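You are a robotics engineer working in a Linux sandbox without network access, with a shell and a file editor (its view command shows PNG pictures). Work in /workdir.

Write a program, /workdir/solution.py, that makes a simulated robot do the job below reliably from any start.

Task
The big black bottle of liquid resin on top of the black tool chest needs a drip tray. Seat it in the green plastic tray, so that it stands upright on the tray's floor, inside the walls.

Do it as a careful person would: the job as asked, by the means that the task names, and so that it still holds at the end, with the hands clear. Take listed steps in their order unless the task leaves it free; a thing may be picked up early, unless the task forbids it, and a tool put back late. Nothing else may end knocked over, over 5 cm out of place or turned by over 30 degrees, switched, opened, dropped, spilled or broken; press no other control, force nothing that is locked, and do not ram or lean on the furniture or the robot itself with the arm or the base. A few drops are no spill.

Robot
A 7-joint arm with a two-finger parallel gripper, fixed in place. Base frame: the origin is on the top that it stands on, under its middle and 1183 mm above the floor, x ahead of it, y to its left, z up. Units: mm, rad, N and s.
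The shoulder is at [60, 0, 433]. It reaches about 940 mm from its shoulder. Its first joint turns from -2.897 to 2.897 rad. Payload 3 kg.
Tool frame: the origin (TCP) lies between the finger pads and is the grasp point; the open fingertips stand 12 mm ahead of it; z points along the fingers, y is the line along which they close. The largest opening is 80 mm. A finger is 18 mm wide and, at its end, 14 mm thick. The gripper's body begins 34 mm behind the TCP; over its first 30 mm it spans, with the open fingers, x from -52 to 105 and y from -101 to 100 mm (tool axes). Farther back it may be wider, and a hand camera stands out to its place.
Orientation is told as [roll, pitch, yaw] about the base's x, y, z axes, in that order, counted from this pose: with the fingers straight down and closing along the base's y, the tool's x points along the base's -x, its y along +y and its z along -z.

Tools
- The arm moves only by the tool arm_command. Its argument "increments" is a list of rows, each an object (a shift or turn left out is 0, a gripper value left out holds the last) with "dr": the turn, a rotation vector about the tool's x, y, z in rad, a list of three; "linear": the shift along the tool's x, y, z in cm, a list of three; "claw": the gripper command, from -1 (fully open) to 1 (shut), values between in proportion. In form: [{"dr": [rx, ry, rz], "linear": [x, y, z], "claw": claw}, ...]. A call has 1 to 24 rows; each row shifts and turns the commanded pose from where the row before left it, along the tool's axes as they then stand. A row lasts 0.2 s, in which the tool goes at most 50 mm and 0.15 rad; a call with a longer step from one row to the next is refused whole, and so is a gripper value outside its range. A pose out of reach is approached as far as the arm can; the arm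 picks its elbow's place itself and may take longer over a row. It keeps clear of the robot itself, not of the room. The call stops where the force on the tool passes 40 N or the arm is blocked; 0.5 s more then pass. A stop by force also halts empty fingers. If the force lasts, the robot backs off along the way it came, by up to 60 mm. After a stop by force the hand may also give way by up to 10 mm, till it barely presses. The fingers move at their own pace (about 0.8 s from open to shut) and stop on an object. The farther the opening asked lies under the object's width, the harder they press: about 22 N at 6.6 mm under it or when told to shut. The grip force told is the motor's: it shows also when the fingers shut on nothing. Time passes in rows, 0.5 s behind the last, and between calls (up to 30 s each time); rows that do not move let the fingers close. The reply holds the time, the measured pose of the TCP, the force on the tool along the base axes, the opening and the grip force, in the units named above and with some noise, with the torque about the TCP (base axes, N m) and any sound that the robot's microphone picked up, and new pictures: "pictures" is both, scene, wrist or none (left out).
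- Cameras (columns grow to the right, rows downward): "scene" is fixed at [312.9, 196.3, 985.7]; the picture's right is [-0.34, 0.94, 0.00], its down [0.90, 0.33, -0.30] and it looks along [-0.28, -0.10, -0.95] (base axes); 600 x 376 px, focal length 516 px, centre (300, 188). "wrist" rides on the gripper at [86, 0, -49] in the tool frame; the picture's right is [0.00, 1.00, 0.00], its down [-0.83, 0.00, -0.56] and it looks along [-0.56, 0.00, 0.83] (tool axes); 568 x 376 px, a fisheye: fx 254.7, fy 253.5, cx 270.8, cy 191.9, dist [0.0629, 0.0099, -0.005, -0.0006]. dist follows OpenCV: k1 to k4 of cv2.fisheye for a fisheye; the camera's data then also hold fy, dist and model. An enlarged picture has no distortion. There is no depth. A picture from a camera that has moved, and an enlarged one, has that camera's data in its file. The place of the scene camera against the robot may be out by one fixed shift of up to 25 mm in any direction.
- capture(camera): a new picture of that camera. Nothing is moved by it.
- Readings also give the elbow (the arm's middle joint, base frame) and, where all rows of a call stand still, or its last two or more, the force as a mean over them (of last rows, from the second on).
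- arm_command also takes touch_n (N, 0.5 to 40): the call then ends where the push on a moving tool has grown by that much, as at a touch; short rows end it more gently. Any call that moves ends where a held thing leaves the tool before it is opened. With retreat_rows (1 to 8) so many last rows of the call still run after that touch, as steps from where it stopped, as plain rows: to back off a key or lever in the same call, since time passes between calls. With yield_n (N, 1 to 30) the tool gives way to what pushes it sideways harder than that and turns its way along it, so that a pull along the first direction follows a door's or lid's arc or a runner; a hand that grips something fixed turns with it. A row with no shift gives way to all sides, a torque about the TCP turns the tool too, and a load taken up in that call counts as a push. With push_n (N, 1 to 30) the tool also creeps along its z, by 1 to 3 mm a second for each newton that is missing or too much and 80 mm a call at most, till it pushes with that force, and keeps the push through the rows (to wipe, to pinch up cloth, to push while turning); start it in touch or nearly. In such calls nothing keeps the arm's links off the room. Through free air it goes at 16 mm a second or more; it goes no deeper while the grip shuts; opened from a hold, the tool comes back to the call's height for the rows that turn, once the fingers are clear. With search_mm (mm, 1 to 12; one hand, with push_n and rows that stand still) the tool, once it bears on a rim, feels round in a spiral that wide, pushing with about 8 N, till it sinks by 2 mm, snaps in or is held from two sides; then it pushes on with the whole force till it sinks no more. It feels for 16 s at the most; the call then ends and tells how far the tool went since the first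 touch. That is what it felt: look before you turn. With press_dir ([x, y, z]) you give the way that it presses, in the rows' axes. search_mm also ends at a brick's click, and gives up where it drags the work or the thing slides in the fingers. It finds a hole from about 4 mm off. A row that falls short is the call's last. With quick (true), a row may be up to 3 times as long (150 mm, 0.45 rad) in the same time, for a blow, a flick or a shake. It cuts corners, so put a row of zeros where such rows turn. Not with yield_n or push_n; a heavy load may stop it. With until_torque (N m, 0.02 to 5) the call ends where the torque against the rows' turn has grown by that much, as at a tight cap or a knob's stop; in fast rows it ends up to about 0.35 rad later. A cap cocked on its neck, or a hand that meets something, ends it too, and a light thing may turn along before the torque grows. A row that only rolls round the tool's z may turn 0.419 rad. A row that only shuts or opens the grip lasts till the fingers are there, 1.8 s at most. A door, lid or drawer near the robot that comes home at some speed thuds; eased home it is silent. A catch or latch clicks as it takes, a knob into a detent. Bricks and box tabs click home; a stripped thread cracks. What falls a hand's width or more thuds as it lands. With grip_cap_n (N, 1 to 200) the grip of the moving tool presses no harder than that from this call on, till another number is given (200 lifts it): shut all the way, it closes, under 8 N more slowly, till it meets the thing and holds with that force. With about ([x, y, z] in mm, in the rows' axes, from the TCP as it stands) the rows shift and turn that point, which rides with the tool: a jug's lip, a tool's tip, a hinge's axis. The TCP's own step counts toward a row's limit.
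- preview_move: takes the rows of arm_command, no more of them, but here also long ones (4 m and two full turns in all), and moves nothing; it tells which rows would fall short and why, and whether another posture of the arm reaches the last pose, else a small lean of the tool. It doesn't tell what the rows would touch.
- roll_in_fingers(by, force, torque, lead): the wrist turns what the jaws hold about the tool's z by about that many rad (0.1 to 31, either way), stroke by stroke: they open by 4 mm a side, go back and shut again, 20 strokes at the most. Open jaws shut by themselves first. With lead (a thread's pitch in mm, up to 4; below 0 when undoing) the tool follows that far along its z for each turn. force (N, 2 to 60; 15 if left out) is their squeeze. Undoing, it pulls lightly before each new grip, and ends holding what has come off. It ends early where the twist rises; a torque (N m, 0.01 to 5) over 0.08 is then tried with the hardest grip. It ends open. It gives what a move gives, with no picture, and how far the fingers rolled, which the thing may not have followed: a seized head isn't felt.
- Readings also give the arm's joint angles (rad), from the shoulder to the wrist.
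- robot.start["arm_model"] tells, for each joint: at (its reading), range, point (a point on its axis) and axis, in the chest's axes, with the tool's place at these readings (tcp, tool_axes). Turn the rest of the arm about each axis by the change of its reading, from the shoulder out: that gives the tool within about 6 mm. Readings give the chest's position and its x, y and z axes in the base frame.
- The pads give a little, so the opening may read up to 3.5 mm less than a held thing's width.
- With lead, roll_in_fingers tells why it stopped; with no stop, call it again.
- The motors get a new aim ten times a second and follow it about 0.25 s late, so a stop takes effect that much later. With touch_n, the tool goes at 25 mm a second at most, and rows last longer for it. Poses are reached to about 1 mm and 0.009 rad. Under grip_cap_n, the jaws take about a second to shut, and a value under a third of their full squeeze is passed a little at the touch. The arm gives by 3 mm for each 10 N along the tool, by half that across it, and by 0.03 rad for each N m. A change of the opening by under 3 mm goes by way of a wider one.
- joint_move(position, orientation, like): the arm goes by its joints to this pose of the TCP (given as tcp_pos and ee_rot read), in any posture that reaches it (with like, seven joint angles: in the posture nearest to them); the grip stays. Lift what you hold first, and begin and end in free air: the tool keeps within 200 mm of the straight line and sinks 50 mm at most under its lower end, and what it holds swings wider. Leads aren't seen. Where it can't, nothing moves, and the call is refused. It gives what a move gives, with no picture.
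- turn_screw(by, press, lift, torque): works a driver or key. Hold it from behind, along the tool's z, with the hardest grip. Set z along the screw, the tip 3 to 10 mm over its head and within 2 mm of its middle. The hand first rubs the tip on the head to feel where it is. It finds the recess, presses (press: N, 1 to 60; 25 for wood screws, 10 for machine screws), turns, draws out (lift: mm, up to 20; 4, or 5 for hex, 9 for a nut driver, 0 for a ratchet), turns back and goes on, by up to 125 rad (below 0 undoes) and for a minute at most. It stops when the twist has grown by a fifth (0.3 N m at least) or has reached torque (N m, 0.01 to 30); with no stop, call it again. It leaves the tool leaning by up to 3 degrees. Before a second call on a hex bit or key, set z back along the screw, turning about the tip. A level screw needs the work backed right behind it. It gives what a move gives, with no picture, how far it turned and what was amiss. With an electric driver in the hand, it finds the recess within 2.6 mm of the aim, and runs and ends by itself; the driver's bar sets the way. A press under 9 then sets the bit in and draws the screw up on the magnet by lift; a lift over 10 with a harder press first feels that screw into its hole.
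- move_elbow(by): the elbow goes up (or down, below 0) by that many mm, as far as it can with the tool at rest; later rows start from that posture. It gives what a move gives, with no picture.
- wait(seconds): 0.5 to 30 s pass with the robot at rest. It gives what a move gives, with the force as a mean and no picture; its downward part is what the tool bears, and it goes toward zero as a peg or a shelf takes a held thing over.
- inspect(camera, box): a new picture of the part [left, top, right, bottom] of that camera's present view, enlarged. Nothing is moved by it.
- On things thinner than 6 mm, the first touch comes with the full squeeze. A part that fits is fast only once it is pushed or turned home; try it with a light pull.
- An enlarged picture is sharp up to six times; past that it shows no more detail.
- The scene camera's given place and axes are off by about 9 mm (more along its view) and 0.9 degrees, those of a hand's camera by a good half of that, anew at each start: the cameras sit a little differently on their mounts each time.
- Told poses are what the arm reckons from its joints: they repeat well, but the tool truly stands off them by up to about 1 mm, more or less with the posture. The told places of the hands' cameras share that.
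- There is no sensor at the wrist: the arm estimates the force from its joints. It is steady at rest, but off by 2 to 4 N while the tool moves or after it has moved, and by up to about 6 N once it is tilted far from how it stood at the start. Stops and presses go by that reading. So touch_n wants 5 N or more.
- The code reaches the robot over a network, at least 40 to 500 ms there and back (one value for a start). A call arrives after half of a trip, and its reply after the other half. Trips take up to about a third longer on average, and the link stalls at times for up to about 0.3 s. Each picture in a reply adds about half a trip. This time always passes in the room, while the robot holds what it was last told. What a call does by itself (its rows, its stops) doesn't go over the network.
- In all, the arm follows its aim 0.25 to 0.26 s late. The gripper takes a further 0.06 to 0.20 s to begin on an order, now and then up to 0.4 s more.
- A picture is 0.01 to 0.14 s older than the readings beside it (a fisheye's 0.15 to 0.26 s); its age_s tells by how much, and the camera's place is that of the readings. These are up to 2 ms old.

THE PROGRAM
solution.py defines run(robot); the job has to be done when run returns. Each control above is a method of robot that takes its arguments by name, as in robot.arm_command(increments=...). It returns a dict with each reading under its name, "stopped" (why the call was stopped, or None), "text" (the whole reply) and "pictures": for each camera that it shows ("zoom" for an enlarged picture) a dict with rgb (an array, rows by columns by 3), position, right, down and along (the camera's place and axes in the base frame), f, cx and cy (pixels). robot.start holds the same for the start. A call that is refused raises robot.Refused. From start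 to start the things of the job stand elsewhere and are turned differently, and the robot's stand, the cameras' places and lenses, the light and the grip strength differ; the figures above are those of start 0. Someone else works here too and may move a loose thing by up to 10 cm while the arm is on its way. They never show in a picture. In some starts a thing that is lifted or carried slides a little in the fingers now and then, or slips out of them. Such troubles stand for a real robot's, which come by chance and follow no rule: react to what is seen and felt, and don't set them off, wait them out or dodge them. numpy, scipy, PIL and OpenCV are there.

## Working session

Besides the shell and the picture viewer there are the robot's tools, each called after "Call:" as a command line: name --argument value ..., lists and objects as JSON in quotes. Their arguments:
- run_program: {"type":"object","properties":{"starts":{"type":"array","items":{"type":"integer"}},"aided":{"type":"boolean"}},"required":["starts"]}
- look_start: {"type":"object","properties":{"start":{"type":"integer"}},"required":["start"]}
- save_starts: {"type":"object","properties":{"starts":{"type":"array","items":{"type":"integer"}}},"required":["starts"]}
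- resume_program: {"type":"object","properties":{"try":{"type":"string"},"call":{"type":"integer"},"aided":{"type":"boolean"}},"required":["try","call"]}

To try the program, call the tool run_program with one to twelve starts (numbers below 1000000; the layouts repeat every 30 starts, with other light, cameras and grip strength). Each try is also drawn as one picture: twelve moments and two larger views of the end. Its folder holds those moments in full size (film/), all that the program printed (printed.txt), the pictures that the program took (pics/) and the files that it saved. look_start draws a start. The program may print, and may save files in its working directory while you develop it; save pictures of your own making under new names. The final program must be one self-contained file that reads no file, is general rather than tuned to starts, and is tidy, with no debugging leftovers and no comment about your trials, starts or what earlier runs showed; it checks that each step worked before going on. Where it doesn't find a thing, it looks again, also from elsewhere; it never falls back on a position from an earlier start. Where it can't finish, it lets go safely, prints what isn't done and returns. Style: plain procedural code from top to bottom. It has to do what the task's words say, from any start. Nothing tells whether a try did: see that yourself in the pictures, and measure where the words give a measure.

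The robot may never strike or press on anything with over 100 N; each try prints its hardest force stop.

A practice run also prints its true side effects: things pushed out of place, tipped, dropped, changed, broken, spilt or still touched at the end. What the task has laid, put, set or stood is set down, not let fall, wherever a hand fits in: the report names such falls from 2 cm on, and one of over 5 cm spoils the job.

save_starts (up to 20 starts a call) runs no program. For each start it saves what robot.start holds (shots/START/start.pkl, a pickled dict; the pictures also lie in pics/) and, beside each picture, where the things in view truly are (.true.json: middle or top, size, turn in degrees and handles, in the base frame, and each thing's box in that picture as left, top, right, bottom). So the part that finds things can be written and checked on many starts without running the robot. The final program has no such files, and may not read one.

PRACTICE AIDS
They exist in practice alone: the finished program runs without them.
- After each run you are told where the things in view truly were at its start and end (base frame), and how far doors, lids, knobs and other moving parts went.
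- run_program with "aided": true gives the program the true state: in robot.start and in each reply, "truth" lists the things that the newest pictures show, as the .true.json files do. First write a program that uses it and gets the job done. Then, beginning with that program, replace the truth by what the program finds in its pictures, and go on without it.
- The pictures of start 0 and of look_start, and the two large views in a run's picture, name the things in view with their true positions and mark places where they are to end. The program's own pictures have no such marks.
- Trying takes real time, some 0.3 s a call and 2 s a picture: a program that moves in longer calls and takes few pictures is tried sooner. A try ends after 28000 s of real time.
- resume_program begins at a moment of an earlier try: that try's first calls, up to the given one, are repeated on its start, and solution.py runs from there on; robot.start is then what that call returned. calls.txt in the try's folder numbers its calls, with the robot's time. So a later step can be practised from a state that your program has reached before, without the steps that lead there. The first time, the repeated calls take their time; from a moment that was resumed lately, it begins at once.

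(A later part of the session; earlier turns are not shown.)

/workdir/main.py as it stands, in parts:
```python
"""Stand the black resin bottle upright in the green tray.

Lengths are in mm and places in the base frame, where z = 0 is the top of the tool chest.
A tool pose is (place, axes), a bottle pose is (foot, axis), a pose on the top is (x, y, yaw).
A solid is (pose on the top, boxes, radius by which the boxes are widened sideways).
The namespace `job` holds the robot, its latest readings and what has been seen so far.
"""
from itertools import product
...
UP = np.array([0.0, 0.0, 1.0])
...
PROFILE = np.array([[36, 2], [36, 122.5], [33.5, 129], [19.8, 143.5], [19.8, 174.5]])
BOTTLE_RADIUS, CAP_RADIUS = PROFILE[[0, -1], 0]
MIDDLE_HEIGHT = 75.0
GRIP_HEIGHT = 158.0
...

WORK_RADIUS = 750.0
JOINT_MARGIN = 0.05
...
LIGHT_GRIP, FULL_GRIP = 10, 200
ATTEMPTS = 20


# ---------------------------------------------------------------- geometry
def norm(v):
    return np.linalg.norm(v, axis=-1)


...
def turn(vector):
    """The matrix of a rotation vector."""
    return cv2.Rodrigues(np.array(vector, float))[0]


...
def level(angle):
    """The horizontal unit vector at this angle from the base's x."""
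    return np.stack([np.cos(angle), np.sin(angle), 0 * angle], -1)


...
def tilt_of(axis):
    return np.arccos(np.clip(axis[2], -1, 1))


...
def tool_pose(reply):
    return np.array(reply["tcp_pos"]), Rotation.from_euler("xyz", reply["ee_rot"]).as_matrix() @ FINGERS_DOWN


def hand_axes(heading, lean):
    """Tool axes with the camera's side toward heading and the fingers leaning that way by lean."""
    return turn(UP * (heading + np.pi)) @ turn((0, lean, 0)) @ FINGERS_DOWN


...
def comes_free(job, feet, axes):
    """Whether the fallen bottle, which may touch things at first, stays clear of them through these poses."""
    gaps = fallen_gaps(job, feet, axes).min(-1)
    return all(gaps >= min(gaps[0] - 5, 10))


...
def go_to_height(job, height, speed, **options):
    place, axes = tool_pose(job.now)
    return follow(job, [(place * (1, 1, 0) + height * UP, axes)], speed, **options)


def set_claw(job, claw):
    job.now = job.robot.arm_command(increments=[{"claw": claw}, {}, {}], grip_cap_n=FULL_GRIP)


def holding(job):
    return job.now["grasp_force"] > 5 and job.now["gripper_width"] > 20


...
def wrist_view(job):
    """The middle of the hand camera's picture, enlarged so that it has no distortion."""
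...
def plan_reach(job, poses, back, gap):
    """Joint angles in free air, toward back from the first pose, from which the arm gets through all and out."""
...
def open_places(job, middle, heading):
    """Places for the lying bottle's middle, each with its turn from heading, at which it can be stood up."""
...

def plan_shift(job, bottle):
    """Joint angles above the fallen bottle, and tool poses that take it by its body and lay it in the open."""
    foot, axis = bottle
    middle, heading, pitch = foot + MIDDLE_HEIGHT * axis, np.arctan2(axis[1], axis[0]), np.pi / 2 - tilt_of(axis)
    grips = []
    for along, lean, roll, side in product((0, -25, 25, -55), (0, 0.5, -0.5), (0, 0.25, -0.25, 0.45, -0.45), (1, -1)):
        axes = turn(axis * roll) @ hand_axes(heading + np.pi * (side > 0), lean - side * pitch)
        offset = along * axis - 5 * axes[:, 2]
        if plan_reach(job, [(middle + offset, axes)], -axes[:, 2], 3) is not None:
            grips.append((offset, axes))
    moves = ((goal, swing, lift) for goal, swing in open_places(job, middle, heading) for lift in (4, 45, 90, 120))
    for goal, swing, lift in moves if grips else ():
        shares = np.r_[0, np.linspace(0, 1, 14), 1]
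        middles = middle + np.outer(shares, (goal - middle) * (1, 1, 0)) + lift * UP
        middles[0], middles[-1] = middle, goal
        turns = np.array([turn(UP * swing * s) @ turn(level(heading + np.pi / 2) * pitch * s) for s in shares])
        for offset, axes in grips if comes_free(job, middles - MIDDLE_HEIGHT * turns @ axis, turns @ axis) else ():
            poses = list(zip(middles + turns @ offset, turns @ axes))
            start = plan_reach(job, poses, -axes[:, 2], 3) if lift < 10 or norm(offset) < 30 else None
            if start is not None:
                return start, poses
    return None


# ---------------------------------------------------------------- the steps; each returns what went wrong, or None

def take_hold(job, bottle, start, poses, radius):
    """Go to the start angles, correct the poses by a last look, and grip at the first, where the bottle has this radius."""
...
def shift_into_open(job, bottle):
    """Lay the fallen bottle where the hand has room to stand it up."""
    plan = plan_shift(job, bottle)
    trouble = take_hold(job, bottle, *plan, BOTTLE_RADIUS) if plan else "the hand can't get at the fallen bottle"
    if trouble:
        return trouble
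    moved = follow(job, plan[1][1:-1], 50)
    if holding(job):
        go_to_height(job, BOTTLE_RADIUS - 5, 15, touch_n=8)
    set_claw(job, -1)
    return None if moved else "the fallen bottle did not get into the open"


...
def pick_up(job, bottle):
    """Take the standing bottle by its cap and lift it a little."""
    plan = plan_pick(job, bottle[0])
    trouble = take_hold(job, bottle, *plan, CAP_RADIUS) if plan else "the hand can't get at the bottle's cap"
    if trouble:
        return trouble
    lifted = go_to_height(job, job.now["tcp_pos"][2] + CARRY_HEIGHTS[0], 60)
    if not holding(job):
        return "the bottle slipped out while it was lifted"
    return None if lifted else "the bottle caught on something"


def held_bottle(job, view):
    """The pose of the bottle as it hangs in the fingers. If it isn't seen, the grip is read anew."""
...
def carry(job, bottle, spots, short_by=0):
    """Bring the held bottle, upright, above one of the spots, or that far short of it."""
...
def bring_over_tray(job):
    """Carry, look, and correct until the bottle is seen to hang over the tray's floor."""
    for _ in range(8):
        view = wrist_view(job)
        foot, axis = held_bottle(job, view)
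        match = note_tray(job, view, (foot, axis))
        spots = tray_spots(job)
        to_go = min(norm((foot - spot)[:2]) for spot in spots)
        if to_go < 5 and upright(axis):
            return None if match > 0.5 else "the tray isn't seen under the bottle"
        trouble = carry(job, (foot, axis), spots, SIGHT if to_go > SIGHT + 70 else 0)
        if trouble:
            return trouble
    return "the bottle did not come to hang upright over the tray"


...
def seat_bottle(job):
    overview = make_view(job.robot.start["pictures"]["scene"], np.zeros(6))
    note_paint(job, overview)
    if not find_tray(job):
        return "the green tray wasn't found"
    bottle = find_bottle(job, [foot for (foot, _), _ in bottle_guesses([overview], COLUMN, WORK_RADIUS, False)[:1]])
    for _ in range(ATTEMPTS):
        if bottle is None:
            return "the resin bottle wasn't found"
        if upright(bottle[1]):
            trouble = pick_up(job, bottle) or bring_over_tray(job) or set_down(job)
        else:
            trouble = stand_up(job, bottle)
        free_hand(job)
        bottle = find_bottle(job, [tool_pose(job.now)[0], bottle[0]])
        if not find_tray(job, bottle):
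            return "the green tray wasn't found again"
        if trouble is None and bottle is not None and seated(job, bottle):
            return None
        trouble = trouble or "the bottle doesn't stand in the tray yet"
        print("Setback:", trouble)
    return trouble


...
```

```bash
cd /workdir && python3 - <<'E'
s=open('main.py').read()
def rep(a,b,n=1):
    global s
    assert s.count(a)==n,(a,s.count(a))
    s=s.replace(a,b)
a=s.index('def plan_shift(');b=s.index('# ---------------------------------------------------------------- the steps')
s=s[:a]+'''def fallen_grips(job, middle, axis):
    """Reachable grips across the fallen bottle's body or cap: (offset from its middle, tool axes, radius there)."""
    heading, pitch = np.arctan2(axis[1], axis[0]), np.pi / 2 - tilt_of(axis)
    holds = [(along, BOTTLE_RADIUS) for along in (0, -25, 25, -55)] + [(GRIP_HEIGHT - MIDDLE_HEIGHT, CAP_RADIUS)]
    grips = []
    for (along, radius), lean, roll, side in product(holds, (0, 0.5, -0.5), (0, 0.25, -0.25, 0.45, -0.45), (1, -1)):
        axes = turn(axis * roll) @ hand_axes(heading + np.pi * (side > 0), lean - side * pitch)
        offset = along * axis - 5 * axes[:, 2]
        if plan_reach(job, [(middle + offset, axes)], -axes[:, 2], 3) is not None:
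            grips.append((offset, axes, radius))
    return grips


def plan_shift(job, bottle):
    """Joint angles above the fallen bottle, tool poses that drag or lift it into the open, and the radius held."""
    foot, axis = bottle
    middle, heading, pitch = foot + MIDDLE_HEIGHT * axis, np.arctan2(axis[1], axis[0]), np.pi / 2 - tilt_of(axis)
    grips = fallen_grips(job, middle, axis)
    shares = np.r_[0, np.linspace(0, 1, 14), 1]
    for goal, swing in open_places(job, middle, heading) if grips else ():
        turns = np.array([turn(UP * swing * s) @ turn(level(heading + np.pi / 2) * pitch * s) for s in shares])
        for lift in (4, 45, 90, 120):
            middles = middle + np.outer(shares, (goal - middle) * (1, 1, 0)) + lift * UP
            middles[0], middles[-1] = middle, goal
            if not comes_free(job, middles - MIDDLE_HEIGHT * turns @ axis, turns @ axis):
                continue
            for offset, axes, radius in (grip for grip in grips if lift < 10 or norm(grip[0]) < 30):
                poses = list(zip(middles + turns @ offset, turns @ axes))
                start = plan_reach(job, poses, -axes[:, 2], 3)
                if start is not None:
                    return start, poses, radius
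    return None


'''+s[b:]
rep("take_hold(job, bottle, *plan, BOTTLE_RADIUS) if plan else \"the hand can't get at the fallen bottle\"","take_hold(job, bottle, *plan) if plan else OUT_OF_REACH")
rep("if plan else \"the hand can't get at the bottle's cap\"","if plan else OUT_OF_REACH")
rep("ATTEMPTS = 20\n","ATTEMPTS = 20\nOUT_OF_REACH = \"the hand can't get at the bottle\"\n")
rep('''    for _ in range(8):
        view = wrist_view(job)
        foot, axis = held_bottle(job, view)
''','''    for look in range(8):
        view = wrist_view(job)
        foot, axis = held_bottle(job, view)
        if look == 0 and holding(job) and job.now["tcp_pos"][2] > foot[2] + PROFILE[-1, 1]:
            return "the bottle slid and is held only by the rim of its cap"
''')
rep('''    for _ in range(ATTEMPTS):
        if bottle is None:''','''    troubles = []
    while len(troubles) < ATTEMPTS and troubles[-3:] != [OUT_OF_REACH] * 3:
        if bottle is None:''')
rep('''        trouble = trouble or "the bottle doesn't stand in the tray yet"
        print("Setback:", trouble)
    return trouble
''','''        troubles.append(trouble or "the bottle doesn't stand in the tray yet")
        print("Setback:", troubles[-1])
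    return troubles[-1]
''')
open('main.py','w').write(s)
E
OMP_NUM_THREADS=1 timeout 560 python3 t3.py; sed -n '/^# -* the steps/,$p' main.py; awk 'length>120{print FILENAME": "FNR": "length}' main.py
```

```text
2 ['S 10s', 'FAIL [  99.37 -246.73   36.  ] [-0.3   0.95  0.  ] places 5 17s', 'S 8s']
4 ['FAIL [ 104.4  -132.81   36.  ] [-0.96 -0.27  0.  ] places 17 30s', 'R 1s', 'S 1s']
5 ['S 4s', 'R 3s', 'R 1s']
11 ['S 24s', 'R 2s', 'S 3s']
14 ['FAIL [ 87.65 232.72  36.  ] [-0.64  0.77  0.  ] places 11 32s', 'FAIL [146.26 258.04  36.  ] [-0.95 -0.3   0.  ] places 9 40s', 'FAIL [246.76 175.09  36.  ] [-0.9  -0.44  0.  ] places 11 74s']
20 ['S 10s', 'R 2s', 'R 2s']
21 ['S 4s', 'R 0s', 'S 5s']
23 ['S 9s', 'R 0s', 'S 10s']
27 ['R 7s', 'S 8s', 'S 6s']
29 ['S 10s', 'R 2s', 'R 0s']
# ---------------------------------------------------------------- the steps; each returns what went wrong, or None

def take_hold(job, bottle, start, poses, radius):
    """Go to the start angles, correct the poses by a last look, and grip at the first, where the bottle has this radius."""
    if not travel(job, start):
        return "the arm did not get above the bottle"
    (foot, _), match = refine_bottle([wrist_view(job)], bottle, 4, 0)
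    poses[:] = [(place + foot - bottle[0], axes) for place, axes in poses]
    if match < 0.8 * BOTTLE_MATCH or norm(foot - bottle[0]) > 12 or passable(job, poses[:1], 0, start) is None:
        return "things have moved"
    if not follow(job, poses[:1], 25, touch_n=8) and norm(tool_pose(job.now)[0] - poses[0][0]) > 5:
        return "the hand met something on its way to the bottle"
    set_claw(job, 1)
    if not holding(job) or abs(job.now["gripper_width"] + 1 - 2 * radius) > 5.5:
        set_claw(job, -1)
        return "the fingers did not close on the bottle as they should"
    return None


def shift_into_open(job, bottle):
    """Lay the fallen bottle where the hand has room to stand it up."""
    plan = plan_shift(job, bottle)
    trouble = take_hold(job, bottle, *plan) if plan else OUT_OF_REACH
    if trouble:
        return trouble
    moved = follow(job, plan[1][1:-1], 50)
    if holding(job):
        go_to_height(job, BOTTLE_RADIUS - 5, 15, touch_n=8)
    set_claw(job, -1)
    return None if moved else "the fallen bottle did not get into the open"


def stand_up(job, bottle):
    """Tip the fallen bottle up, gripping so lightly that its cap can turn; or else make room for that."""
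    plan = plan_righting(job, bottle, 12) or plan_righting(job, bottle, 2)
    if plan is None:
        return shift_into_open(job, bottle)
    trouble = take_hold(job, bottle, *plan, CAP_RADIUS)
    if trouble:
        return trouble
    tipped = follow(job, plan[1][1:], 50, grip_cap_n=LIGHT_GRIP)
    set_claw(job, -1)
    return None if tipped else "the fallen bottle did not come up"


def pick_up(job, bottle):
    """Take the standing bottle by its cap and lift it a little."""
    plan = plan_pick(job, bottle[0])
    trouble = take_hold(job, bottle, *plan, CAP_RADIUS) if plan else OUT_OF_REACH
    if trouble:
        return trouble
    lifted = go_to_height(job, job.now["tcp_pos"][2] + CARRY_HEIGHTS[0], 60)
    if not holding(job):
        return "the bottle slipped out while it was lifted"
    return None if lifted else "the bottle caught on something"


def held_bottle(job, view):
    """The pose of the bottle as it hangs in the fingers. If it isn't seen, the grip is read anew."""
    plumb = (tool_pose(job.now)[0] - GRIP_HEIGHT * UP, UP)
    fits = [refine_bottle([view], (plumb[0] - slid * UP, UP), 4, 0.1) for slid in (0, 12, 24)]
    (foot, axis), match = max(fits, key=lambda fit: fit[1])
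    if match < 0.8 * BOTTLE_MATCH:
        set_claw(job, 1)
        return plumb
    # From above, a slight lean can hardly be told from none, so only half of it is believed.
    believed = unit(axis + UP) if tilt_of(axis) < 0.06 else axis
    return foot + 120 * (axis - believed), believed


def carry(job, bottle, spots, short_by=0):
    """Bring the held bottle, upright, above one of the spots, or that far short of it."""
    if not holding(job):
        return "the bottle slipped out"
    foot, axis = bottle
    place, axes = tool_pose(job.now)
    righted = turn(unit(np.cross(axis, UP)) * tilt_of(axis)) @ axes
    ways, angles = carry_ways(job, foot, spots), np.array(job.now["joint angles"])
    for tool, gap in product((righted, axes), (15, 1)):
        poses = plan_carry(job, ways, tool, (foot - place) @ axes, angles, gap)
        if poses:
            poses = [pose for pose in poses if norm((pose[0] - poses[-1][0])[:2]) >= short_by]
            arrived = follow(job, poses, 60) and norm(tool_pose(job.now)[0] - poses[-1][0]) < 8
            if not holding(job):
                return "the bottle slipped out while it was carried"
            return None if arrived else "the arm stopped short with the bottle"
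    return "there is no clear way to carry the bottle"


def bring_over_tray(job):
    """Carry, look, and correct until the bottle is seen to hang over the tray's floor."""
    for look in range(8):
        view = wrist_view(job)
        foot, axis = held_bottle(job, view)
        if look == 0 and holding(job) and job.now["tcp_pos"][2] > foot[2] + PROFILE[-1, 1]:
            return "the bottle slid and is held only by the rim of its cap"
        match = note_tray(job, view, (foot, axis))
        spots = tray_spots(job)
        to_go = min(norm((foot - spot)[:2]) for spot in spots)
        if to_go < 5 and upright(axis):
            return None if match > 0.5 else "the tray isn't seen under the bottle"
        trouble = carry(job, (foot, axis), spots, SIGHT if to_go > SIGHT + 70 else 0)
        if trouble:
            return trouble
    return "the bottle did not come to hang upright over the tray"


def set_down(job):
    """Lower the bottle until it bears on something, and let go only if that is lower than the tray's walls."""
    hover = job.now["tcp_pos"][2]
    if holding(job):
        go_to_height(job, GRIP_HEIGHT + 15, 25, touch_n=6)
    for _ in range(5):
        before = job.now["tcp_pos"][2]
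        touched = holding(job) and not go_to_height(job, GRIP_HEIGHT - 15, 10, touch_n=6)
        if not touched or before - job.now["tcp_pos"][2] < 2:
            break
    if not holding(job):
        return "the bottle slipped out while it was lowered"
    if not touched or job.now["tcp_pos"][2] > GRIP_HEIGHT + 36:
        go_to_height(job, hover, 50)
        return "the bottle did not come down on a floor"
    set_claw(job, -1)
    return None


def free_hand(job):
    """Get the open hand into free air; a bottle that is still held is first put back where it stood."""
    if holding(job) and job.home is not None and not carry(job, held_bottle(job, wrist_view(job)), [job.home]):
        set_down(job)
    if holding(job):
        go_to_height(job, BOTTLE_RADIUS, 20, touch_n=7)
    if job.now["gripper_width"] < 77:
        set_claw(job, -1)
    place, axes = tool_pose(job.now)
    if place[2] < rest_height(axes) - 5:
        go_to_height(job, rest_height(axes), 70)


def seat_bottle(job):
    overview = make_view(job.robot.start["pictures"]["scene"], np.zeros(6))
    note_paint(job, overview)
    if not find_tray(job):
        return "the green tray wasn't found"
    bottle = find_bottle(job, [foot for (foot, _), _ in bottle_guesses([overview], COLUMN, WORK_RADIUS, False)[:1]])
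    troubles = []
    while len(troubles) < ATTEMPTS and troubles[-3:] != [OUT_OF_REACH] * 3:
        if bottle is None:
            return "the resin bottle wasn't found"
        if upright(bottle[1]):
            trouble = pick_up(job, bottle) or bring_over_tray(job) or set_down(job)
        else:
            trouble = stand_up(job, bottle)
        free_hand(job)
        bottle = find_bottle(job, [tool_pose(job.now)[0], bottle[0]])
        if not find_tray(job, bottle):
            return "the green tray wasn't found again"
        if trouble is None and bottle is not None and seated(job, bottle):
            return None
        troubles.append(trouble or "the bottle doesn't stand in the tray yet")
        print("Setback:", troubles[-1])
    return troubles[-1]


def run(robot):
    job = SimpleNamespace(robot=robot, now=robot.start, arm=read_arm(robot.start), mount=np.zeros(6),
                          tray=None, paint=None, paint_views=[], home=None, rests=[np.zeros(3)])
    try:
        trouble = seat_bottle(job)
    except robot.Refused as refusal:
        trouble = f"the robot refused a call ({refusal})"
        free_hand(job)
    print(f"Not done, the bottle is not seated in the tray: {trouble}." if trouble else "The bottle stands in the tray.")
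main.py: 865: 124
main.py: 1034: 121
```

```bash
cd /workdir && python3 - <<'E'
s=open('main.py').read()
def rep(a,b,n=1):
    global s
    assert s.count(a)==n,(a,s.count(a))
    s=s.replace(a,b)
rep('''    if holding(job) and job.home is not None and not carry(job, held_bottle(job, wrist_view(job)), [job.home]):
        set_down(job)
''','''    if holding(job) and job.home is not None:
        above_home = norm((tool_pose(job.now)[0] - job.home)[:2]) < 10
        if above_home or carry(job, held_bottle(job, wrist_view(job)), [job.home]) is None:
            set_down(job)
''')
rep('"""Go to the start angles, correct the poses by a last look, and grip at the first, where the bottle has this radius."""',
    '"""Go to the start angles, correct the poses by a last look, and grip a part of this radius at the first."""')
rep('''    print(f"Not done, the bottle is not seated in the tray: {trouble}." if trouble else "The bottle stands in the tray.")''',
'''    if trouble:
        print(f"Not done, the bottle is not seated in the tray: {trouble}.")
    else:
        print("The bottle stands in the tray.")''')
rep('print("Setback:", troubles[-1])','print("Not yet:", troubles[-1])')
rep("the bottle doesn't stand in the tray yet","the bottle doesn't stand in the tray")
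rep('''def seat_bottle(job):
''','''def seat_bottle(job):
    """Act on the bottle as it is found and look again, until it has been set down and is seen in the tray."""
''')
rep('''"""Stand the black resin bottle upright in the green tray.

''','''"""Stand the black resin bottle upright in the green tray.

The hand camera measures the tray and the bottle. The bottle is taken by its cap, carried low over
the top, lifted over the tray's wall and lowered until it bears on the floor. Both are then measured
again; a bottle that has slipped out is found, stood up if it fell over, and taken anew.

''')
a=s.index("WORK_RADIUS = 750.0");b=s.index("OUT_OF_REACH =")
s=s[:a]+'''WORK_RADIUS = 750.0  # things are looked for this far round the column
JOINT_MARGIN = 0.05  # rad kept from the joints' limits
FREE_HEIGHT = 195.0  # above all things that stand on the top
APPROACH = 62.0  # the straight, slow way onto the bottle
SIGHT = 210.0  # from this near, the hand camera sees the tray past the held bottle
# Heights of the carried bottle's foot that clear the top, the tray, the plate and the paint bottle.
CARRY_HEIGHTS = np.array([40.0, 106.0, 131.0, 181.0])
BOTTLE_MATCH = 0.42  # least share of the bottle's outline that has to run along edges
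TRAY_MATCH = 0.75  # least overlap of the tray's silhouette with the green
LIGHT_GRIP, FULL_GRIP = 10, 200  # N
ATTEMPTS = 20
'''+s[b:]
open('main.py','w').write(s)
E
python3 -m pyflakes main.py 2>/dev/null; awk 'length>120{print FILENAME": "FNR": "length}' main.py; cat > drill3.py <<'E'

# ======== development drill: lose the bottle over the tray, or hold it too high on the cap
_sd = set_down; _th = take_hold; _done = []
def _mode(job): return int(abs(job.robot.start["pictures"]["scene"]["position"][0]) * 10) % 3
def set_down(job):
    if _done or _mode(job) == 0: return _sd(job)
    _done.append(1)
    if _mode(job) == 1: go_to_height(job, 215, 25)
    set_claw(job, -1); return "drill drop %d" % _mode(job)
def take_hold(job, bottle, start, poses, radius):
    if not _done and _mode(job) == 0:
        _done.append(1); poses[:] = [(p + 20 * UP, a) for p, a in poses]; print("drill high")
    return _th(job, bottle, start, poses, radius)
E
cat main.py harness.py drill3.py > solution.py
```

```text
(no output)
```

Call:
run_program --starts '[94,112,92,97,100,107,110,119]' --aided true

```text
start 94: the program ran to its end; ended at 174 s after 90 calls; force stops 0; side effects: none; picture: runs/017_start94/film.png
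truly, at the start (base frame, mm): resin bottle middle [26.0, -178.0, 88.0], turned -87.0 degrees; parts bin middle [178.0, -167.0, 38.0], turned 149.0 degrees
truly, at the end (base frame, mm): resin bottle middle [167.0, -185.0, 90.0], turned -43.0 degrees; parts bin middle [178.0, -167.0, 38.0], turned 149.0 degrees; acrylic paint bottle middle [-20.0, -473.0, 75.0], turned -71.0 degrees
truly, parts that move: tool chest sixth drawer slides from 0 (shut) to 360 (open) mm: 0 at the start, 0 to 0 on the way, 0 at the end
Not yet: drill drop 1
Not yet: the bottle slid and is held only by the rim of its cap
Not yet: the bottle slipped out while it was lifted
The bottle stands in the tray.

start 112: the program ran to its end; ended at 100 s after 53 calls; force stops 0; side effects: none; picture: runs/017_start112/film.png
truly, at the start (base frame, mm): resin bottle middle [17.0, -355.0, 88.0], turned -82.0 degrees; parts bin middle [193.0, -149.0, 38.0], turned -86.0 degrees
truly, at the end (base frame, mm): resin bottle middle [215.0, -153.0, 90.0], turned -30.0 degrees; parts bin middle [193.0, -148.0, 38.0], turned -86.0 degrees; acrylic paint bottle middle [-132.0, -375.0, 75.0], turned -71.0 degrees
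Not yet: drill drop 1
The bottle stands in the tray.

start 92: the program ran to its end; ended at 101 s after 56 calls; force stops 0; side effects: none; picture: runs/017_start92/film.png
truly, at the start (base frame, mm): resin bottle middle [79.0, -225.0, 88.0], turned -154.0 degrees; parts bin middle [287.0, -143.0, 38.0], turned 52.0 degrees; acrylic paint bottle middle [134.0, -320.0, 75.0], turned -26.0 degrees
truly, at the end (base frame, mm): resin bottle middle [287.0, -141.0, 90.0], turned -101.0 degrees; parts bin middle [287.0, -143.0, 38.0], turned 52.0 degrees; acrylic paint bottle middle [134.0, -320.0, 75.0], turned -26.0 degrees
truly, parts that move: tool chest sixth drawer slides from 0 (shut) to 360 (open) mm: 0 at the start, 0 to 0 on the way, 0 at the end
drill high
Not yet: the bottle slid and is held only by the rim of its cap
The bottle stands in the tray.

start 97: the program ran to its end; ended at 99 s after 54 calls; force stops 0; side effects: none; picture: runs/017_start97/film.png
truly, at the start (base frame, mm): resin bottle middle [243.0, 43.0, 88.0], turned 15.0 degrees; parts bin middle [517.0, 134.0, 38.0], turned -101.0 degrees; acrylic paint bottle middle [455.0, -82.0, 75.0], turned 19.0 degrees
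truly, at the end (base frame, mm): resin bottle middle [518.0, 132.0, 90.0], turned 18.0 degrees; parts bin middle [517.0, 134.0, 38.0], turned -101.0 degrees; acrylic paint bottle middle [455.0, -82.0, 75.0], turned 19.0 degrees
truly, parts that move: tool chest sixth drawer slides from 0 (shut) to 360 (open) mm: 0 at the start, 0 to 0 on the way, 0 at the end
Not yet: drill drop 1
The bottle stands in the tray.

start 100: the program ran to its end; ended at 138 s after 77 calls; force stops 0; side effects: none; picture: runs/017_start100/film.png
truly, at the start (base frame, mm): resin bottle middle [62.0, -250.0, 88.0], turned -155.0 degrees; parts bin middle [48.0, -558.0, 38.0], turned 125.0 degrees
truly, at the end (base frame, mm): resin bottle middle [32.0, -561.0, 90.0], turned -150.0 degrees; parts bin middle [43.0, -556.0, 38.0], turned 126.0 degrees; acrylic paint bottle middle [-132.0, -496.0, 75.0], turned -71.0 degrees
truly, parts that move: tool chest sixth drawer slides from 0 (shut) to 360 (open) mm: 0 at the start, 0 to 0 on the way, 0 at the end
Not yet: drill drop 1
Not yet: the bottle slipped out while it was lifted
The bottle stands in the tray.

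start 107: the program ran to its end; ended at 124 s after 58 calls; force stops 0; side effects: none; picture: runs/017_start107/film.png
truly, at the start (base frame, mm): resin bottle middle [233.0, 247.0, 88.0], turned -149.0 degrees; parts bin middle [150.0, 464.0, 38.0], turned -12.0 degrees
truly, at the end (base frame, mm): resin bottle middle [149.0, 464.0, 90.0], turned -125.0 degrees; parts bin middle [150.0, 464.0, 38.0], turned -12.0 degrees; acrylic paint bottle middle [475.0, 358.0, 75.0], turned 64.0 degrees
truly, parts that move: tool chest sixth drawer slides from 0 (shut) to 360 (open) mm: 0 at the start, 0 to 0 on the way, 0 at the end
drill high
Not yet: the bottle slid and is held only by the rim of its cap
The bottle stands in the tray.

start 110: the program ran to its end; ended at 113 s after 56 calls; force stops 0; side effects: none; picture: runs/017_start110/film.png
truly, at the start (base frame, mm): resin bottle middle [314.0, -38.0, 88.0], turned 69.0 degrees; parts bin middle [218.0, 206.0, 38.0], turned -149.0 degrees
truly, at the end (base frame, mm): resin bottle middle [218.0, 205.0, 90.0], turned 130.0 degrees; parts bin middle [218.0, 207.0, 38.0], turned -149.0 degrees; acrylic paint bottle middle [598.0, 270.0, 75.0], turned 64.0 degrees; tool chest sixth drawer middle [299.0, 44.0, -146.0], slid to 0.0 (shut 0.0, open 360.0)
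truly, parts that move: tool chest sixth drawer slides from 0 (shut) to 360 (open) mm: 0 at the start, 0 to 0 on the way, 0 at the end; tool chest fifth drawer slides from 0 (shut) to 360 (open) mm: 0 at the start, 0 to 0 on the way, 0 at the end
drill high
Not yet: the bottle slid and is held only by the rim of its cap
The bottle stands in the tray.

start 119: the program ran to its end; ended at 118 s after 56 calls; force stops 0; side effects: none; picture: runs/017_start119/film.png
truly, at the start (base frame, mm): resin bottle middle [289.0, 88.0, 88.0], turned 67.0 degrees; parts bin middle [201.0, 284.0, 38.0], turned -70.0 degrees; acrylic paint bottle middle [314.0, 198.0, 75.0], turned 64.0 degrees
truly, at the end (base frame, mm): resin bottle middle [203.0, 284.0, 90.0], turned 109.0 degrees; parts bin middle [201.0, 284.0, 38.0], turned -70.0 degrees; acrylic paint bottle middle [314.0, 198.0, 75.0], turned 64.0 degrees
truly, parts that move: tool chest sixth drawer slides from 0 (shut) to 360 (open) mm: 0 at the start, 0 to 0 on the way, 0 at the end
drill high
Not yet: the bottle slid and is held only by the rim of its cap
The bottle stands in the tray.
```

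```bash
cd /workdir && cp main.py solution.py && wc solution.py && cat solution.py | sed -n 1,420p
```

```text
 1045  6873 51154 solution.py
"""Stand the black resin bottle upright in the green tray.

The hand camera measures the tray and the bottle. The bottle is taken by its cap, carried low over
the top, lifted over the tray's wall and lowered until it bears on the floor. Both are then measured
again; a bottle that has slipped out is found, stood up if it fell over, and taken anew.

Lengths are in mm and places in the base frame, where z = 0 is the top of the tool chest.
A tool pose is (place, axes), a bottle pose is (foot, axis), a pose on the top is (x, y, yaw).
A solid is (pose on the top, boxes, radius by which the boxes are widened sideways).
The namespace `job` holds the robot, its latest readings and what has been seen so far.
"""
from itertools import product
from types import SimpleNamespace

import cv2
import numpy as np
from scipy.ndimage import map_coordinates
from scipy.optimize import least_squares
from scipy.spatial import ConvexHull
from scipy.spatial.transform import Rotation

UP = np.array([0.0, 0.0, 1.0])
FINGERS_DOWN = np.diag([-1.0, 1.0, -1.0])

# The things. The bottle is turned from a profile of (radius, height) and is held by its cap.
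PROFILE = np.array([[36, 2], [36, 122.5], [33.5, 129], [19.8, 143.5], [19.8, 174.5]])
BOTTLE_RADIUS, CAP_RADIUS = PROFILE[[0, -1], 0]
MIDDLE_HEIGHT = 75.0
GRIP_HEIGHT = 158.0
TRAY = np.array([[[-50, -80, 0], [50, 80, 3]],
                 [[-50, -80, 0], [50, -77, 41]], [[-50, 77, 0], [50, 80, 75]],
                 [[-50, -80, 0], [-47, 80, 41]], [[-50, -45, 0], [-47, 80, 75]],
                 [[47, -80, 0], [50, 80, 41]], [[47, -45, 0], [50, 80, 75]]], float)
TRAY_PLAY = np.array([47.0, 77.0]) - BOTTLE_RADIUS
# How the bottle can rest, as (tilt, height of its foot): standing on the top or the robot's plate;
# after a fall lying, propped on the tray's wall, or on top of the tray.
UPRIGHT_RESTS = [(0, 0), (0, 100)]
FALLEN_RESTS = [(1.57, 36), (1.35, 37), (1.1, 34), (0.85, 29), (0.6, 22), (0.3, 12), (1.85, 70), (1.57, 108), (0, 75)]
PAINT = np.array([[[-22, -10, 0], [22, 10, 113]], [[-10, -22, 0], [10, 22, 113]]], float)

# The robot's own stand: plate, foot, column and camera pole.
COLUMN = np.array([60.0, 0.0, 0.0])
POLE_AZIMUTH = 2.5
PLATE = np.array([[[-200, -130, 75], [150, 215, 100]]], float)
STAND = [((0, 0, 0), PLATE, 0),
         ((0, 0, 0), np.array([[[-65, -60, 100], [95, 60, 180]]]), 35),
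         ((60, 0, 0), np.array([[[-20, 0, 100], [0, 0, 500]]]), 62),
         ((-165, 168, 0), np.array([[[0, 0, 100], [0, 0, 1200]]]), 32)]
# Balls (x, y, z, radius) in the tool frame that cover the open fingers, hand, camera and wrist.
HAND = np.array([(0, side * y, z, r) for side in (-1, 1) for y, z, r in ((47, 2, 11), (54, -18, 13))]
                + [(x, y, z, 13) for x, y, z in product((-39, -10, 20), range(-88, 89, 22), (-47, -85))]
                + [(55, 0, -75, 22), (86, 0, -54, 22)] + [(0, 0, z, 50) for z in (-140, -195, -250)], float)

WORK_RADIUS = 750.0  # things are looked for this far round the column
JOINT_MARGIN = 0.05  # rad kept from the joints' limits
FREE_HEIGHT = 195.0  # above all things that stand on the top
APPROACH = 62.0  # the straight, slow way onto the bottle
SIGHT = 210.0  # from this near, the hand camera sees the tray past the held bottle
# Heights of the carried bottle's foot that clear the top, the tray, the plate and the paint bottle.
CARRY_HEIGHTS = np.array([40.0, 106.0, 131.0, 181.0])
BOTTLE_MATCH = 0.42  # least share of the bottle's outline that has to run along edges
TRAY_MATCH = 0.75  # least overlap of the tray's silhouette with the green
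LIGHT_GRIP, FULL_GRIP = 10, 200  # N
ATTEMPTS = 20
OUT_OF_REACH = "the hand can't get at the bottle"


# ---------------------------------------------------------------- geometry

def norm(v):
    return np.linalg.norm(v, axis=-1)


def unit(v):
    return v / np.maximum(norm(v), 1e-9)[..., None]


def turn(vector):
    """The matrix of a rotation vector."""
    return cv2.Rodrigues(np.array(vector, float))[0]


def turn_vector(matrix):
    return Rotation.from_matrix(matrix).as_rotvec()


def level(angle):
    """The horizontal unit vector at this angle from the base's x."""
    return np.stack([np.cos(angle), np.sin(angle), 0 * angle], -1)


def polar(place):
    """Distance and azimuth from the robot's column; the azimuth wraps at the camera pole."""
    x, y = place[:2] - COLUMN[:2]
    return np.hypot(x, y), POLE_AZIMUTH - (POLE_AZIMUTH - np.arctan2(y, x)) % (2 * np.pi)


def tilt_of(axis):
    return np.arccos(np.clip(axis[2], -1, 1))


def upright(axis):
    return tilt_of(axis) < 0.12


def to_base(pose, points):
    return points @ turn(UP * pose[2]).T + [pose[0], pose[1], 0]


def to_local(pose, points):
    return (points - np.array([pose[0], pose[1], 0])) @ turn(UP * pose[2])


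def corners(pose, boxes):
    picks = np.array(list(product((0, 1), repeat=3)))
    return to_base(pose, boxes[:, picks, (0, 1, 2)])


def rings(bottle, profile):
    """Points on circles of the given (radius, height) round the bottle's axis."""
    foot, axis = bottle
    across = level(np.linspace(0, 2 * np.pi, 20, endpoint=False))[:, :2] @ np.linalg.svd(axis[None])[2][1:]
    return np.concatenate([foot + radius * across + height * axis for radius, height in profile])


def distance(points, solids):
    """How far each point is from the nearest of the solids."""
    gaps = []
    for pose, boxes, radius in solids:
        local = to_local(pose, points)[..., None, :]
        out = np.maximum(np.maximum(boxes[:, 0] - local, local - boxes[:, 1]), 0)
        gaps.append(np.hypot(np.maximum(norm(out[..., :2]) - radius, 0), out[..., 2]).min(-1))
    return np.min(gaps, axis=0)


def climb(rate, start, spread, rounds, count):
    """Maximise rate(rows of parameters) by sampling ever closer round the best rows."""
    random = np.random.default_rng(0)
    rows = start + spread * random.normal(size=(count, len(start)))
    best = start
    for _ in range(rounds):
        rows[0] = best
        values = rate(rows)
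        elite = rows[np.argsort(-values)[:count // 6]]
        best, middle = elite[0].copy(), elite.mean(0)
        scatter = random.normal(size=(count, len(elite))) @ (elite - middle) / np.sqrt(len(elite))
        rows = (middle + best) / 2 + 1.2 * scatter
    return best, values.max()


# ---------------------------------------------------------------- pictures

def make_view(picture, mount):
    """An undistorted picture with its camera, colour masks and edge directions."""
    soft = cv2.GaussianBlur(picture["rgb"].astype(np.float32), (0, 0), 0.8)
    smooth = cv2.GaussianBlur(soft, (0, 0), 1.2)
    red, green, blue = np.moveaxis(smooth, -1, 0)
    slope = (cv2.Sobel(soft, -1, 1, 0) + 1j * cv2.Sobel(soft, -1, 0, 1)) @ np.float32([[.3, -.2], [.5, .2], [.2, 0]])
    power = (np.abs(slope) ** 2).sum(-1)
    return mounted({
        "told_eye": np.array(picture["position"], float),
        "told_axes": np.array([picture["right"], picture["down"], picture["along"]], float).T,
        "f": picture["f"], "centre": np.array([picture["cx"], picture["cy"]]) - 0.5,
        "greenness": soft[..., 1] - soft[..., 0],
        "green": (green - red > 0.22 * green + 3) & (green - blue > 0.4 * (green - red)),
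        "teal": (green - red > 0.4 * green + 6) & (np.abs(green - blue) < 0.3 * (green - red)),
        "black": (smooth.max(-1) < 140) & (np.ptp(smooth, axis=-1) < 8 + 0.3 * smooth.max(-1)),
        # Squaring doubles the angle, so that dark-to-light and light-to-dark edges count alike.
        "edges": (slope ** 2).sum(-1) / (cv2.GaussianBlur(power, (0, 0), 2) + 3 * np.median(power) + 1),
    }, mount)


def mounted(view, mount):
    """The view with its camera shifted and turned (in its own axes) from where it was told to be."""
    return dict(view, eye=view["told_eye"] + view["told_axes"] @ mount[:3], axes=view["told_axes"] @ turn(mount[3:]))


def project(view, points):
    seen = (points - view["eye"]) @ view["axes"]
    return seen[..., :2] * (view["f"] / np.maximum(seen[..., 2:], 5)) + view["centre"]


def pixels_at(padded, spots):
    """Values of an image that has been padded by one pixel; the padding stands for all outside."""
    rows, columns = padded.shape
    return padded[np.clip(spots[..., 1] + 1.5, 0, rows - 1).astype(int),
                  np.clip(spots[..., 0] + 1.5, 0, columns - 1).astype(int)]


def silhouette(view, hulls, step=1):
    """The mask, at every step-th pixel, of convex bodies that are given by their points."""
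    mask = np.zeros(view["green"][::step, ::step].shape, np.uint8)
    for points in hulls:
        cv2.fillConvexPoly(mask, cv2.convexHull(np.int32(project(view, points) * 8 / step)), 1, shift=3)
    return mask.view(bool)


def hidden_by(view, bottle=None):
    """The part of a view in which the robot's plate, or the bottle, may hide things on the top."""
    plate = np.array(list(product(*np.linspace(*PLATE[0], 8).T)))
    plate = plate[(plate - view["eye"]) @ view["axes"][:, 2] > 20]
    hulls = [plate] if len(plate) else []
    if bottle is not None:
        hulls += [rings(bottle, [(40, -3), (39, 128), (22, 146)]), rings(bottle, [(23, 143), (23, 177)])]
    return silhouette(view, hulls)


# ---------------------------------------------------------------- the tray and the paint bottle in pictures

def blob_place(view, colour, height, least_area):
    """Where the largest patch of this colour lies over the top, taken to be at this height."""
    _, _, stats, middles = cv2.connectedComponentsWithStats(view[colour].astype(np.uint8))
    for index in 1 + np.argsort(-stats[1:, cv2.CC_STAT_AREA])[:5]:
        ray = view["axes"] @ np.append((middles[index] - view["centre"]) / view["f"], 1)
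        depth = (height - view["eye"][2]) / min(ray[2], -1e-3)
        place = view["eye"] + depth * ray
        if polar(place)[0] < WORK_RADIUS and stats[index, cv2.CC_STAT_AREA] * (depth / view["f"]) ** 2 > least_area:
            return place
    return None


def overlap_rater(views, colour, boxes, near, bottle=None):
    """A function that tells, for poses of the boxes near a place, how well they cover that colour in each view."""
    region = rings((near * (1, 1, 0), UP), [(170, 0), (boxes[..., :2].max() + 60, boxes[..., 2].max())])
    shown = [silhouette(view, [region], 2) & ~hidden_by(view, bottle)[::2, ::2] for view in views]
    coloured = [view[colour][::2, ::2] & free for view, free in zip(views, shown)]

    def rate(poses):
        values = np.zeros((len(poses), len(views)))
        for row, pose in enumerate(poses):
            hulls = corners(pose, boxes)
            for k, view in enumerate(views):
                drawn = silhouette(view, hulls, 2) & shown[k]
                values[row, k] = np.count_nonzero(drawn & coloured[k]) / (np.count_nonzero(drawn | coloured[k]) + 1)
        return values
    return rate


def fit_tray(views, near, last, bottle):
    """The tray's pose that best explains the green in the views, and its overlap with that green."""
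    rate = overlap_rater(views, "green", TRAY, near, bottle)
    starts = [np.array([near[0], near[1], yaw]) for yaw in np.arange(4) * np.pi / 2]
    starts = [climb(lambda poses: rate(poses).mean(1), start, (25, 25, 0.4), 6, 48)[0] for start in starts]
    fits = [climb(lambda poses: rate(poses).mean(1), start, (7, 7, 0.1), 7, 36)
            for start in starts + ([] if last is None else [last])]
    return max(fits, key=lambda fit: fit[1])


def note_tray(job, view, bottle):
    """How well the view shows the tray. Its pose is corrected only if there is green where it wasn't before."""
    known = overlap_rater([view], "green", TRAY, job.tray, bottle)([job.tray]).min()
    near = blob_place(view, "green", 35, 100)
    pose, match = (job.tray, 0) if near is None else fit_tray([view], near, job.tray, bottle)
    gained = silhouette(view, corners(pose, TRAY)) & ~silhouette(view, corners(job.tray, TRAY + [[-3], [3]]))
    if match < known + 0.1 or gained[view["green"]].mean() < 0.02:
        return known
    job.tray = pose
    return match


def tray_borders(view, pose, reach):
    """Points of the tray's outline, their outward normals in the view, and where the green really ends."""
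    side = [(-80, 0), (-80, 41), (-45, 41), (-45, 75), (80, 75), (80, 0), (-80, 0)]
    lines = [((x, *a), (x, *b)) for x in (-50, 50) for a, b in zip(side, side[1:])]
    lines += [((-50, *side[k]), (50, *side[k])) for k in (0, 1, 4, 5)]
    cuts = [np.linspace(a, b, int(norm(b - a) / 5)) for a, b in np.array(lines, float)]
    points, ahead = np.concatenate([c[1:-1] for c in cuts]), np.concatenate([c[2:] for c in cuts])
    spots = project(view, to_base(pose, points))
    normals = unit(project(view, to_base(pose, ahead)) - spots)[:, ::-1] * (1, -1)
    drawn = np.pad(silhouette(view, corners(pose, TRAY)), 1)
    before, behind = pixels_at(drawn, spots + 2.5 * normals), pixels_at(drawn, spots - 2.5 * normals)
    normals[before] *= -1
    offsets = np.arange(-reach - 1, reach + 1.1, 0.25)
    probes = spots[:, None] + offsets[:, None] * normals[:, None]
    greenness = map_coordinates(view["greenness"], (probes[..., 1], probes[..., 0]), order=1, cval=np.nan)
    drop = greenness[:, :-8] - greenness[:, 8:]
    good = (before != behind) & (drop.max(1) > 3) & ~pixels_at(np.pad(hidden_by(view), 1), spots)
    found = spots + offsets[4 + drop.argmax(1), None] * normals
    return points[good], normals[good], found[good]


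def calibrate(views, pose):
    """Fit the tray's pose and the hand camera's mounting error to the tray's outline in several views."""
    start = np.r_[pose, np.zeros(6)]
    spread = np.array([100, 100, 1, 3.5, 3.5, 4.5, 0.005, 0.005, 0.005])

    def misfit(values, borders):
        gaps = np.concatenate([((project(mounted(view, values[3:]), to_base(values, points)) - found) * normals).sum(1)
                               for view, (points, normals, found) in zip(views, borders)])
        # Gaps of over a pixel weigh less, since they mostly come from things in front of the tray.
        return np.r_[0.5 * gaps / np.sqrt(np.hypot(gaps, 1)), (values - start) / spread]

    values = start
    for reach in (12, 9, 6, 4, 3):
        borders = [tray_borders(mounted(view, values[3:]), values[:3], reach) for view in views]
        values = least_squares(misfit, values, x_scale=spread, args=(borders,)).x
    return values[:3], values[3:]


def fit_paint(views, near):
    rate = overlap_rater(views, "teal", PAINT, near)
    return climb(lambda poses: rate(poses).mean(1), near * (1, 1, 0), (20, 20, 0), 7, 36)


def note_paint(job, view):
    """Keep track of the teal paint bottle, which has to be left standing, from the latest views that show it."""
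    near = blob_place(view, "teal", 65, 400)
    if near is None:
        return
    pose, match = fit_paint([view], near)
    in_view = pixels_at(np.pad(np.ones_like(view["teal"]), 1), project(view, corners(pose, PAINT))).mean()
    if job.paint is not None and norm(pose - job.paint) < 40:
        job.paint_views = job.paint_views[-4:] + [view]
        job.paint = fit_paint(job.paint_views, job.paint)[0]
    elif job.paint is None or (match > 0.5 and in_view > 0.6):
        job.paint, job.paint_views = pose, [view]


# ---------------------------------------------------------------- the resin bottle in pictures

def edge_field(view, blur):
    """The view's edges, widened by blur pixels, levelled off at strength 1 and padded."""
    edges = cv2.GaussianBlur(np.dstack([view["edges"].real, view["edges"].imag]), (0, 0), blur)
    edges = (edges[..., 0] + 1j * edges[..., 1]) * np.hypot(blur, 1) / 1.2
    return np.pad(edges / np.maximum(np.abs(edges), 1), 1)


def outline(eye, feet, axes):
    """For many bottle poses: both ends of each piece of the outline, and whether it faces the eye."""
    height = ((eye - feet) * axes).sum(1, keepdims=True)
    aside = eye - feet - height * axes + 1e-6
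    frames = np.stack([unit(aside), np.cross(axes, unit(aside)), axes], 1)
    r, h = PROFILE.T
    # Each band of the profile faces the eye where the cosine round the axis is above its limb.
    limbs = (r[:-1] + np.diff(r) / np.diff(h) * (height - h[:-1])) / norm(aside)[:, None]
    lines, shown = [], []
    for (band, pieces), side in product(((0, 10), (2, 2), (3, 3)), (-1, 1)):
        cosine = np.clip(limbs[:, [band]], -1, 1)
        radii, heights = np.linspace(PROFILE[band], PROFILE[band + 1], pieces + 1).T
        lines.append(np.stack([radii * cosine, radii * side * np.sqrt(1 - cosine ** 2), heights + 0 * cosine], -1))
        shown.append(np.repeat(np.abs(cosine) < 1, pieces, 1))
    angles = np.linspace(0, 2 * np.pi, 21)
    body, bevel, cone, cap = (np.cos(angles[1:] - angles[1] / 2) > limbs[:, [band]] for band in range(4))
    lines += [np.broadcast_to(radius * level(angles) + z * UP, (len(feet), 21, 3)) for radius, z in PROFILE]
    shown += [body | (height < 0), body ^ bevel, bevel ^ cone, cone & cap, cap | (height > h[-1])]
    starts = np.concatenate([line[:, :-1] for line in lines], 1) @ frames + feet[:, None]
    ends = np.concatenate([line[:, 1:] for line in lines], 1) @ frames + feet[:, None]
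    return starts, ends, np.concatenate(shown, 1)


def outline_match(views, fields, feet, axes):
    """For many bottle poses: the share of the outline that runs along edges in the views."""
    match = np.zeros(len(feet))
    for (view, field), first in product(zip(views, fields), range(0, len(feet), 400)):
        part = slice(first, first + 400)
        starts, ends, shown = outline(view["eye"], feet[part], axes[part])
        starts, ends = project(view, starts), project(view, ends)
        way = (ends - starts) @ (1, -1j)
        length = np.abs(way) + 1e-6
        along = -(pixels_at(field, (starts + ends) / 2) * way ** 2).real / length
        match[part] += (along * shown).sum(1) / (length * shown).sum(1)
    return match / len(views)


def refine_bottle(views, bottle, shift, swing):
    """The best matching pose near this one, and its match. With no swing it stays on its level."""
    foot, axis = bottle
    across = np.linalg.svd(axis[None])[2][1:]

    def poses(rows):
        axes = unit(axis + rows[:, 3:] @ across)
        return foot + rows[:, :3] + GRIP_HEIGHT * (axis - axes), axes

    best, spread = np.zeros(5), np.array([shift, shift, shift if swing else 0, swing, swing])
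    for blur, share in ((2.5, 1.0), (0.8, 0.3)):
        fields = [edge_field(view, blur) for view in views]
        best, match = climb(lambda rows: outline_match(views, fields, *poses(rows)), best, spread * share,
                            10 if swing else 6, 240 if swing else 90)
    feet, axes = poses(best[None])
    return (feet[0], axes[0]), match


def believable(views, bottle):
    """False for a pose that is sunk into the top, or that takes the tray's outline for the bottle's."""
    body = bottle[0] + np.outer((85, 100, 115), bottle[1])
    green = [pixels_at(np.pad(view["green"], 1), project(view, body)).mean() for view in views]
    return rings(bottle, PROFILE)[:, 2].min() > -15 and min(green) < 0.5


def bottle_guesses(views, near, reach, fallen):
    """The few best distinct poses within reach of a place: upright ones, or leaning and lying ones."""
    step = 9.0 if fallen else 4.0
    line = np.arange(-reach, reach, step)
    grid = np.stack(np.meshgrid(line, line, 0), -1).reshape(-1, 3)
    grid = grid[norm(grid) < reach] + near * (1, 1, 0)
    blacks = [np.pad(view["black"], 1, constant_values=True) for view in views]
    fields = [edge_field(view, max(1.0, 0.4 * step * view["f"] / norm(view["eye"] - near))) for view in views]
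    feet, axes = [], []
    for tilt, height in FALLEN_RESTS if fallen else UPRIGHT_RESTS:
        for heading in np.linspace(0, 2 * np.pi, 1 + int(40 * np.sin(tilt)), endpoint=False):
            axis = np.sin(tilt) * level(heading) + np.cos(tilt) * UP
            places = grid - MIDDLE_HEIGHT * axis * (1, 1, 0) + height * UP
            middles = places + MIDDLE_HEIGHT * axis
            places = places[(distance(middles, STAND[:1]) > 8) & (distance(middles, STAND[1:]) > 28)]
            if not fallen and height > 0:
                places = places[distance(places, STAND) < 10]
            for view, black in zip(views, blacks):
                places = places[pixels_at(black, project(view, places[:, None] + np.outer((150, 170), axis))).all(1)]
            feet.append(places)
            axes.append(np.broadcast_to(axis, places.shape))
    feet, axes = np.concatenate(feet), np.concatenate(axes)
    match = outline_match(views, fields, feet, axes)
    guesses = []
    while len(guesses) < (8 if fallen else 3) and np.any(match > 0):
        best = match.argmax()
        guesses.append(refine_bottle(views, (feet[best], axes[best]), 0.6 * step, 0.1 if fallen else 0))
        match[norm(feet - feet[best]) + MIDDLE_HEIGHT * norm(axes - axes[best]) < 45] = 0
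    return sorted((guess for guess in guesses if believable(views, guess[0])), key=lambda guess: -guess[1])
```

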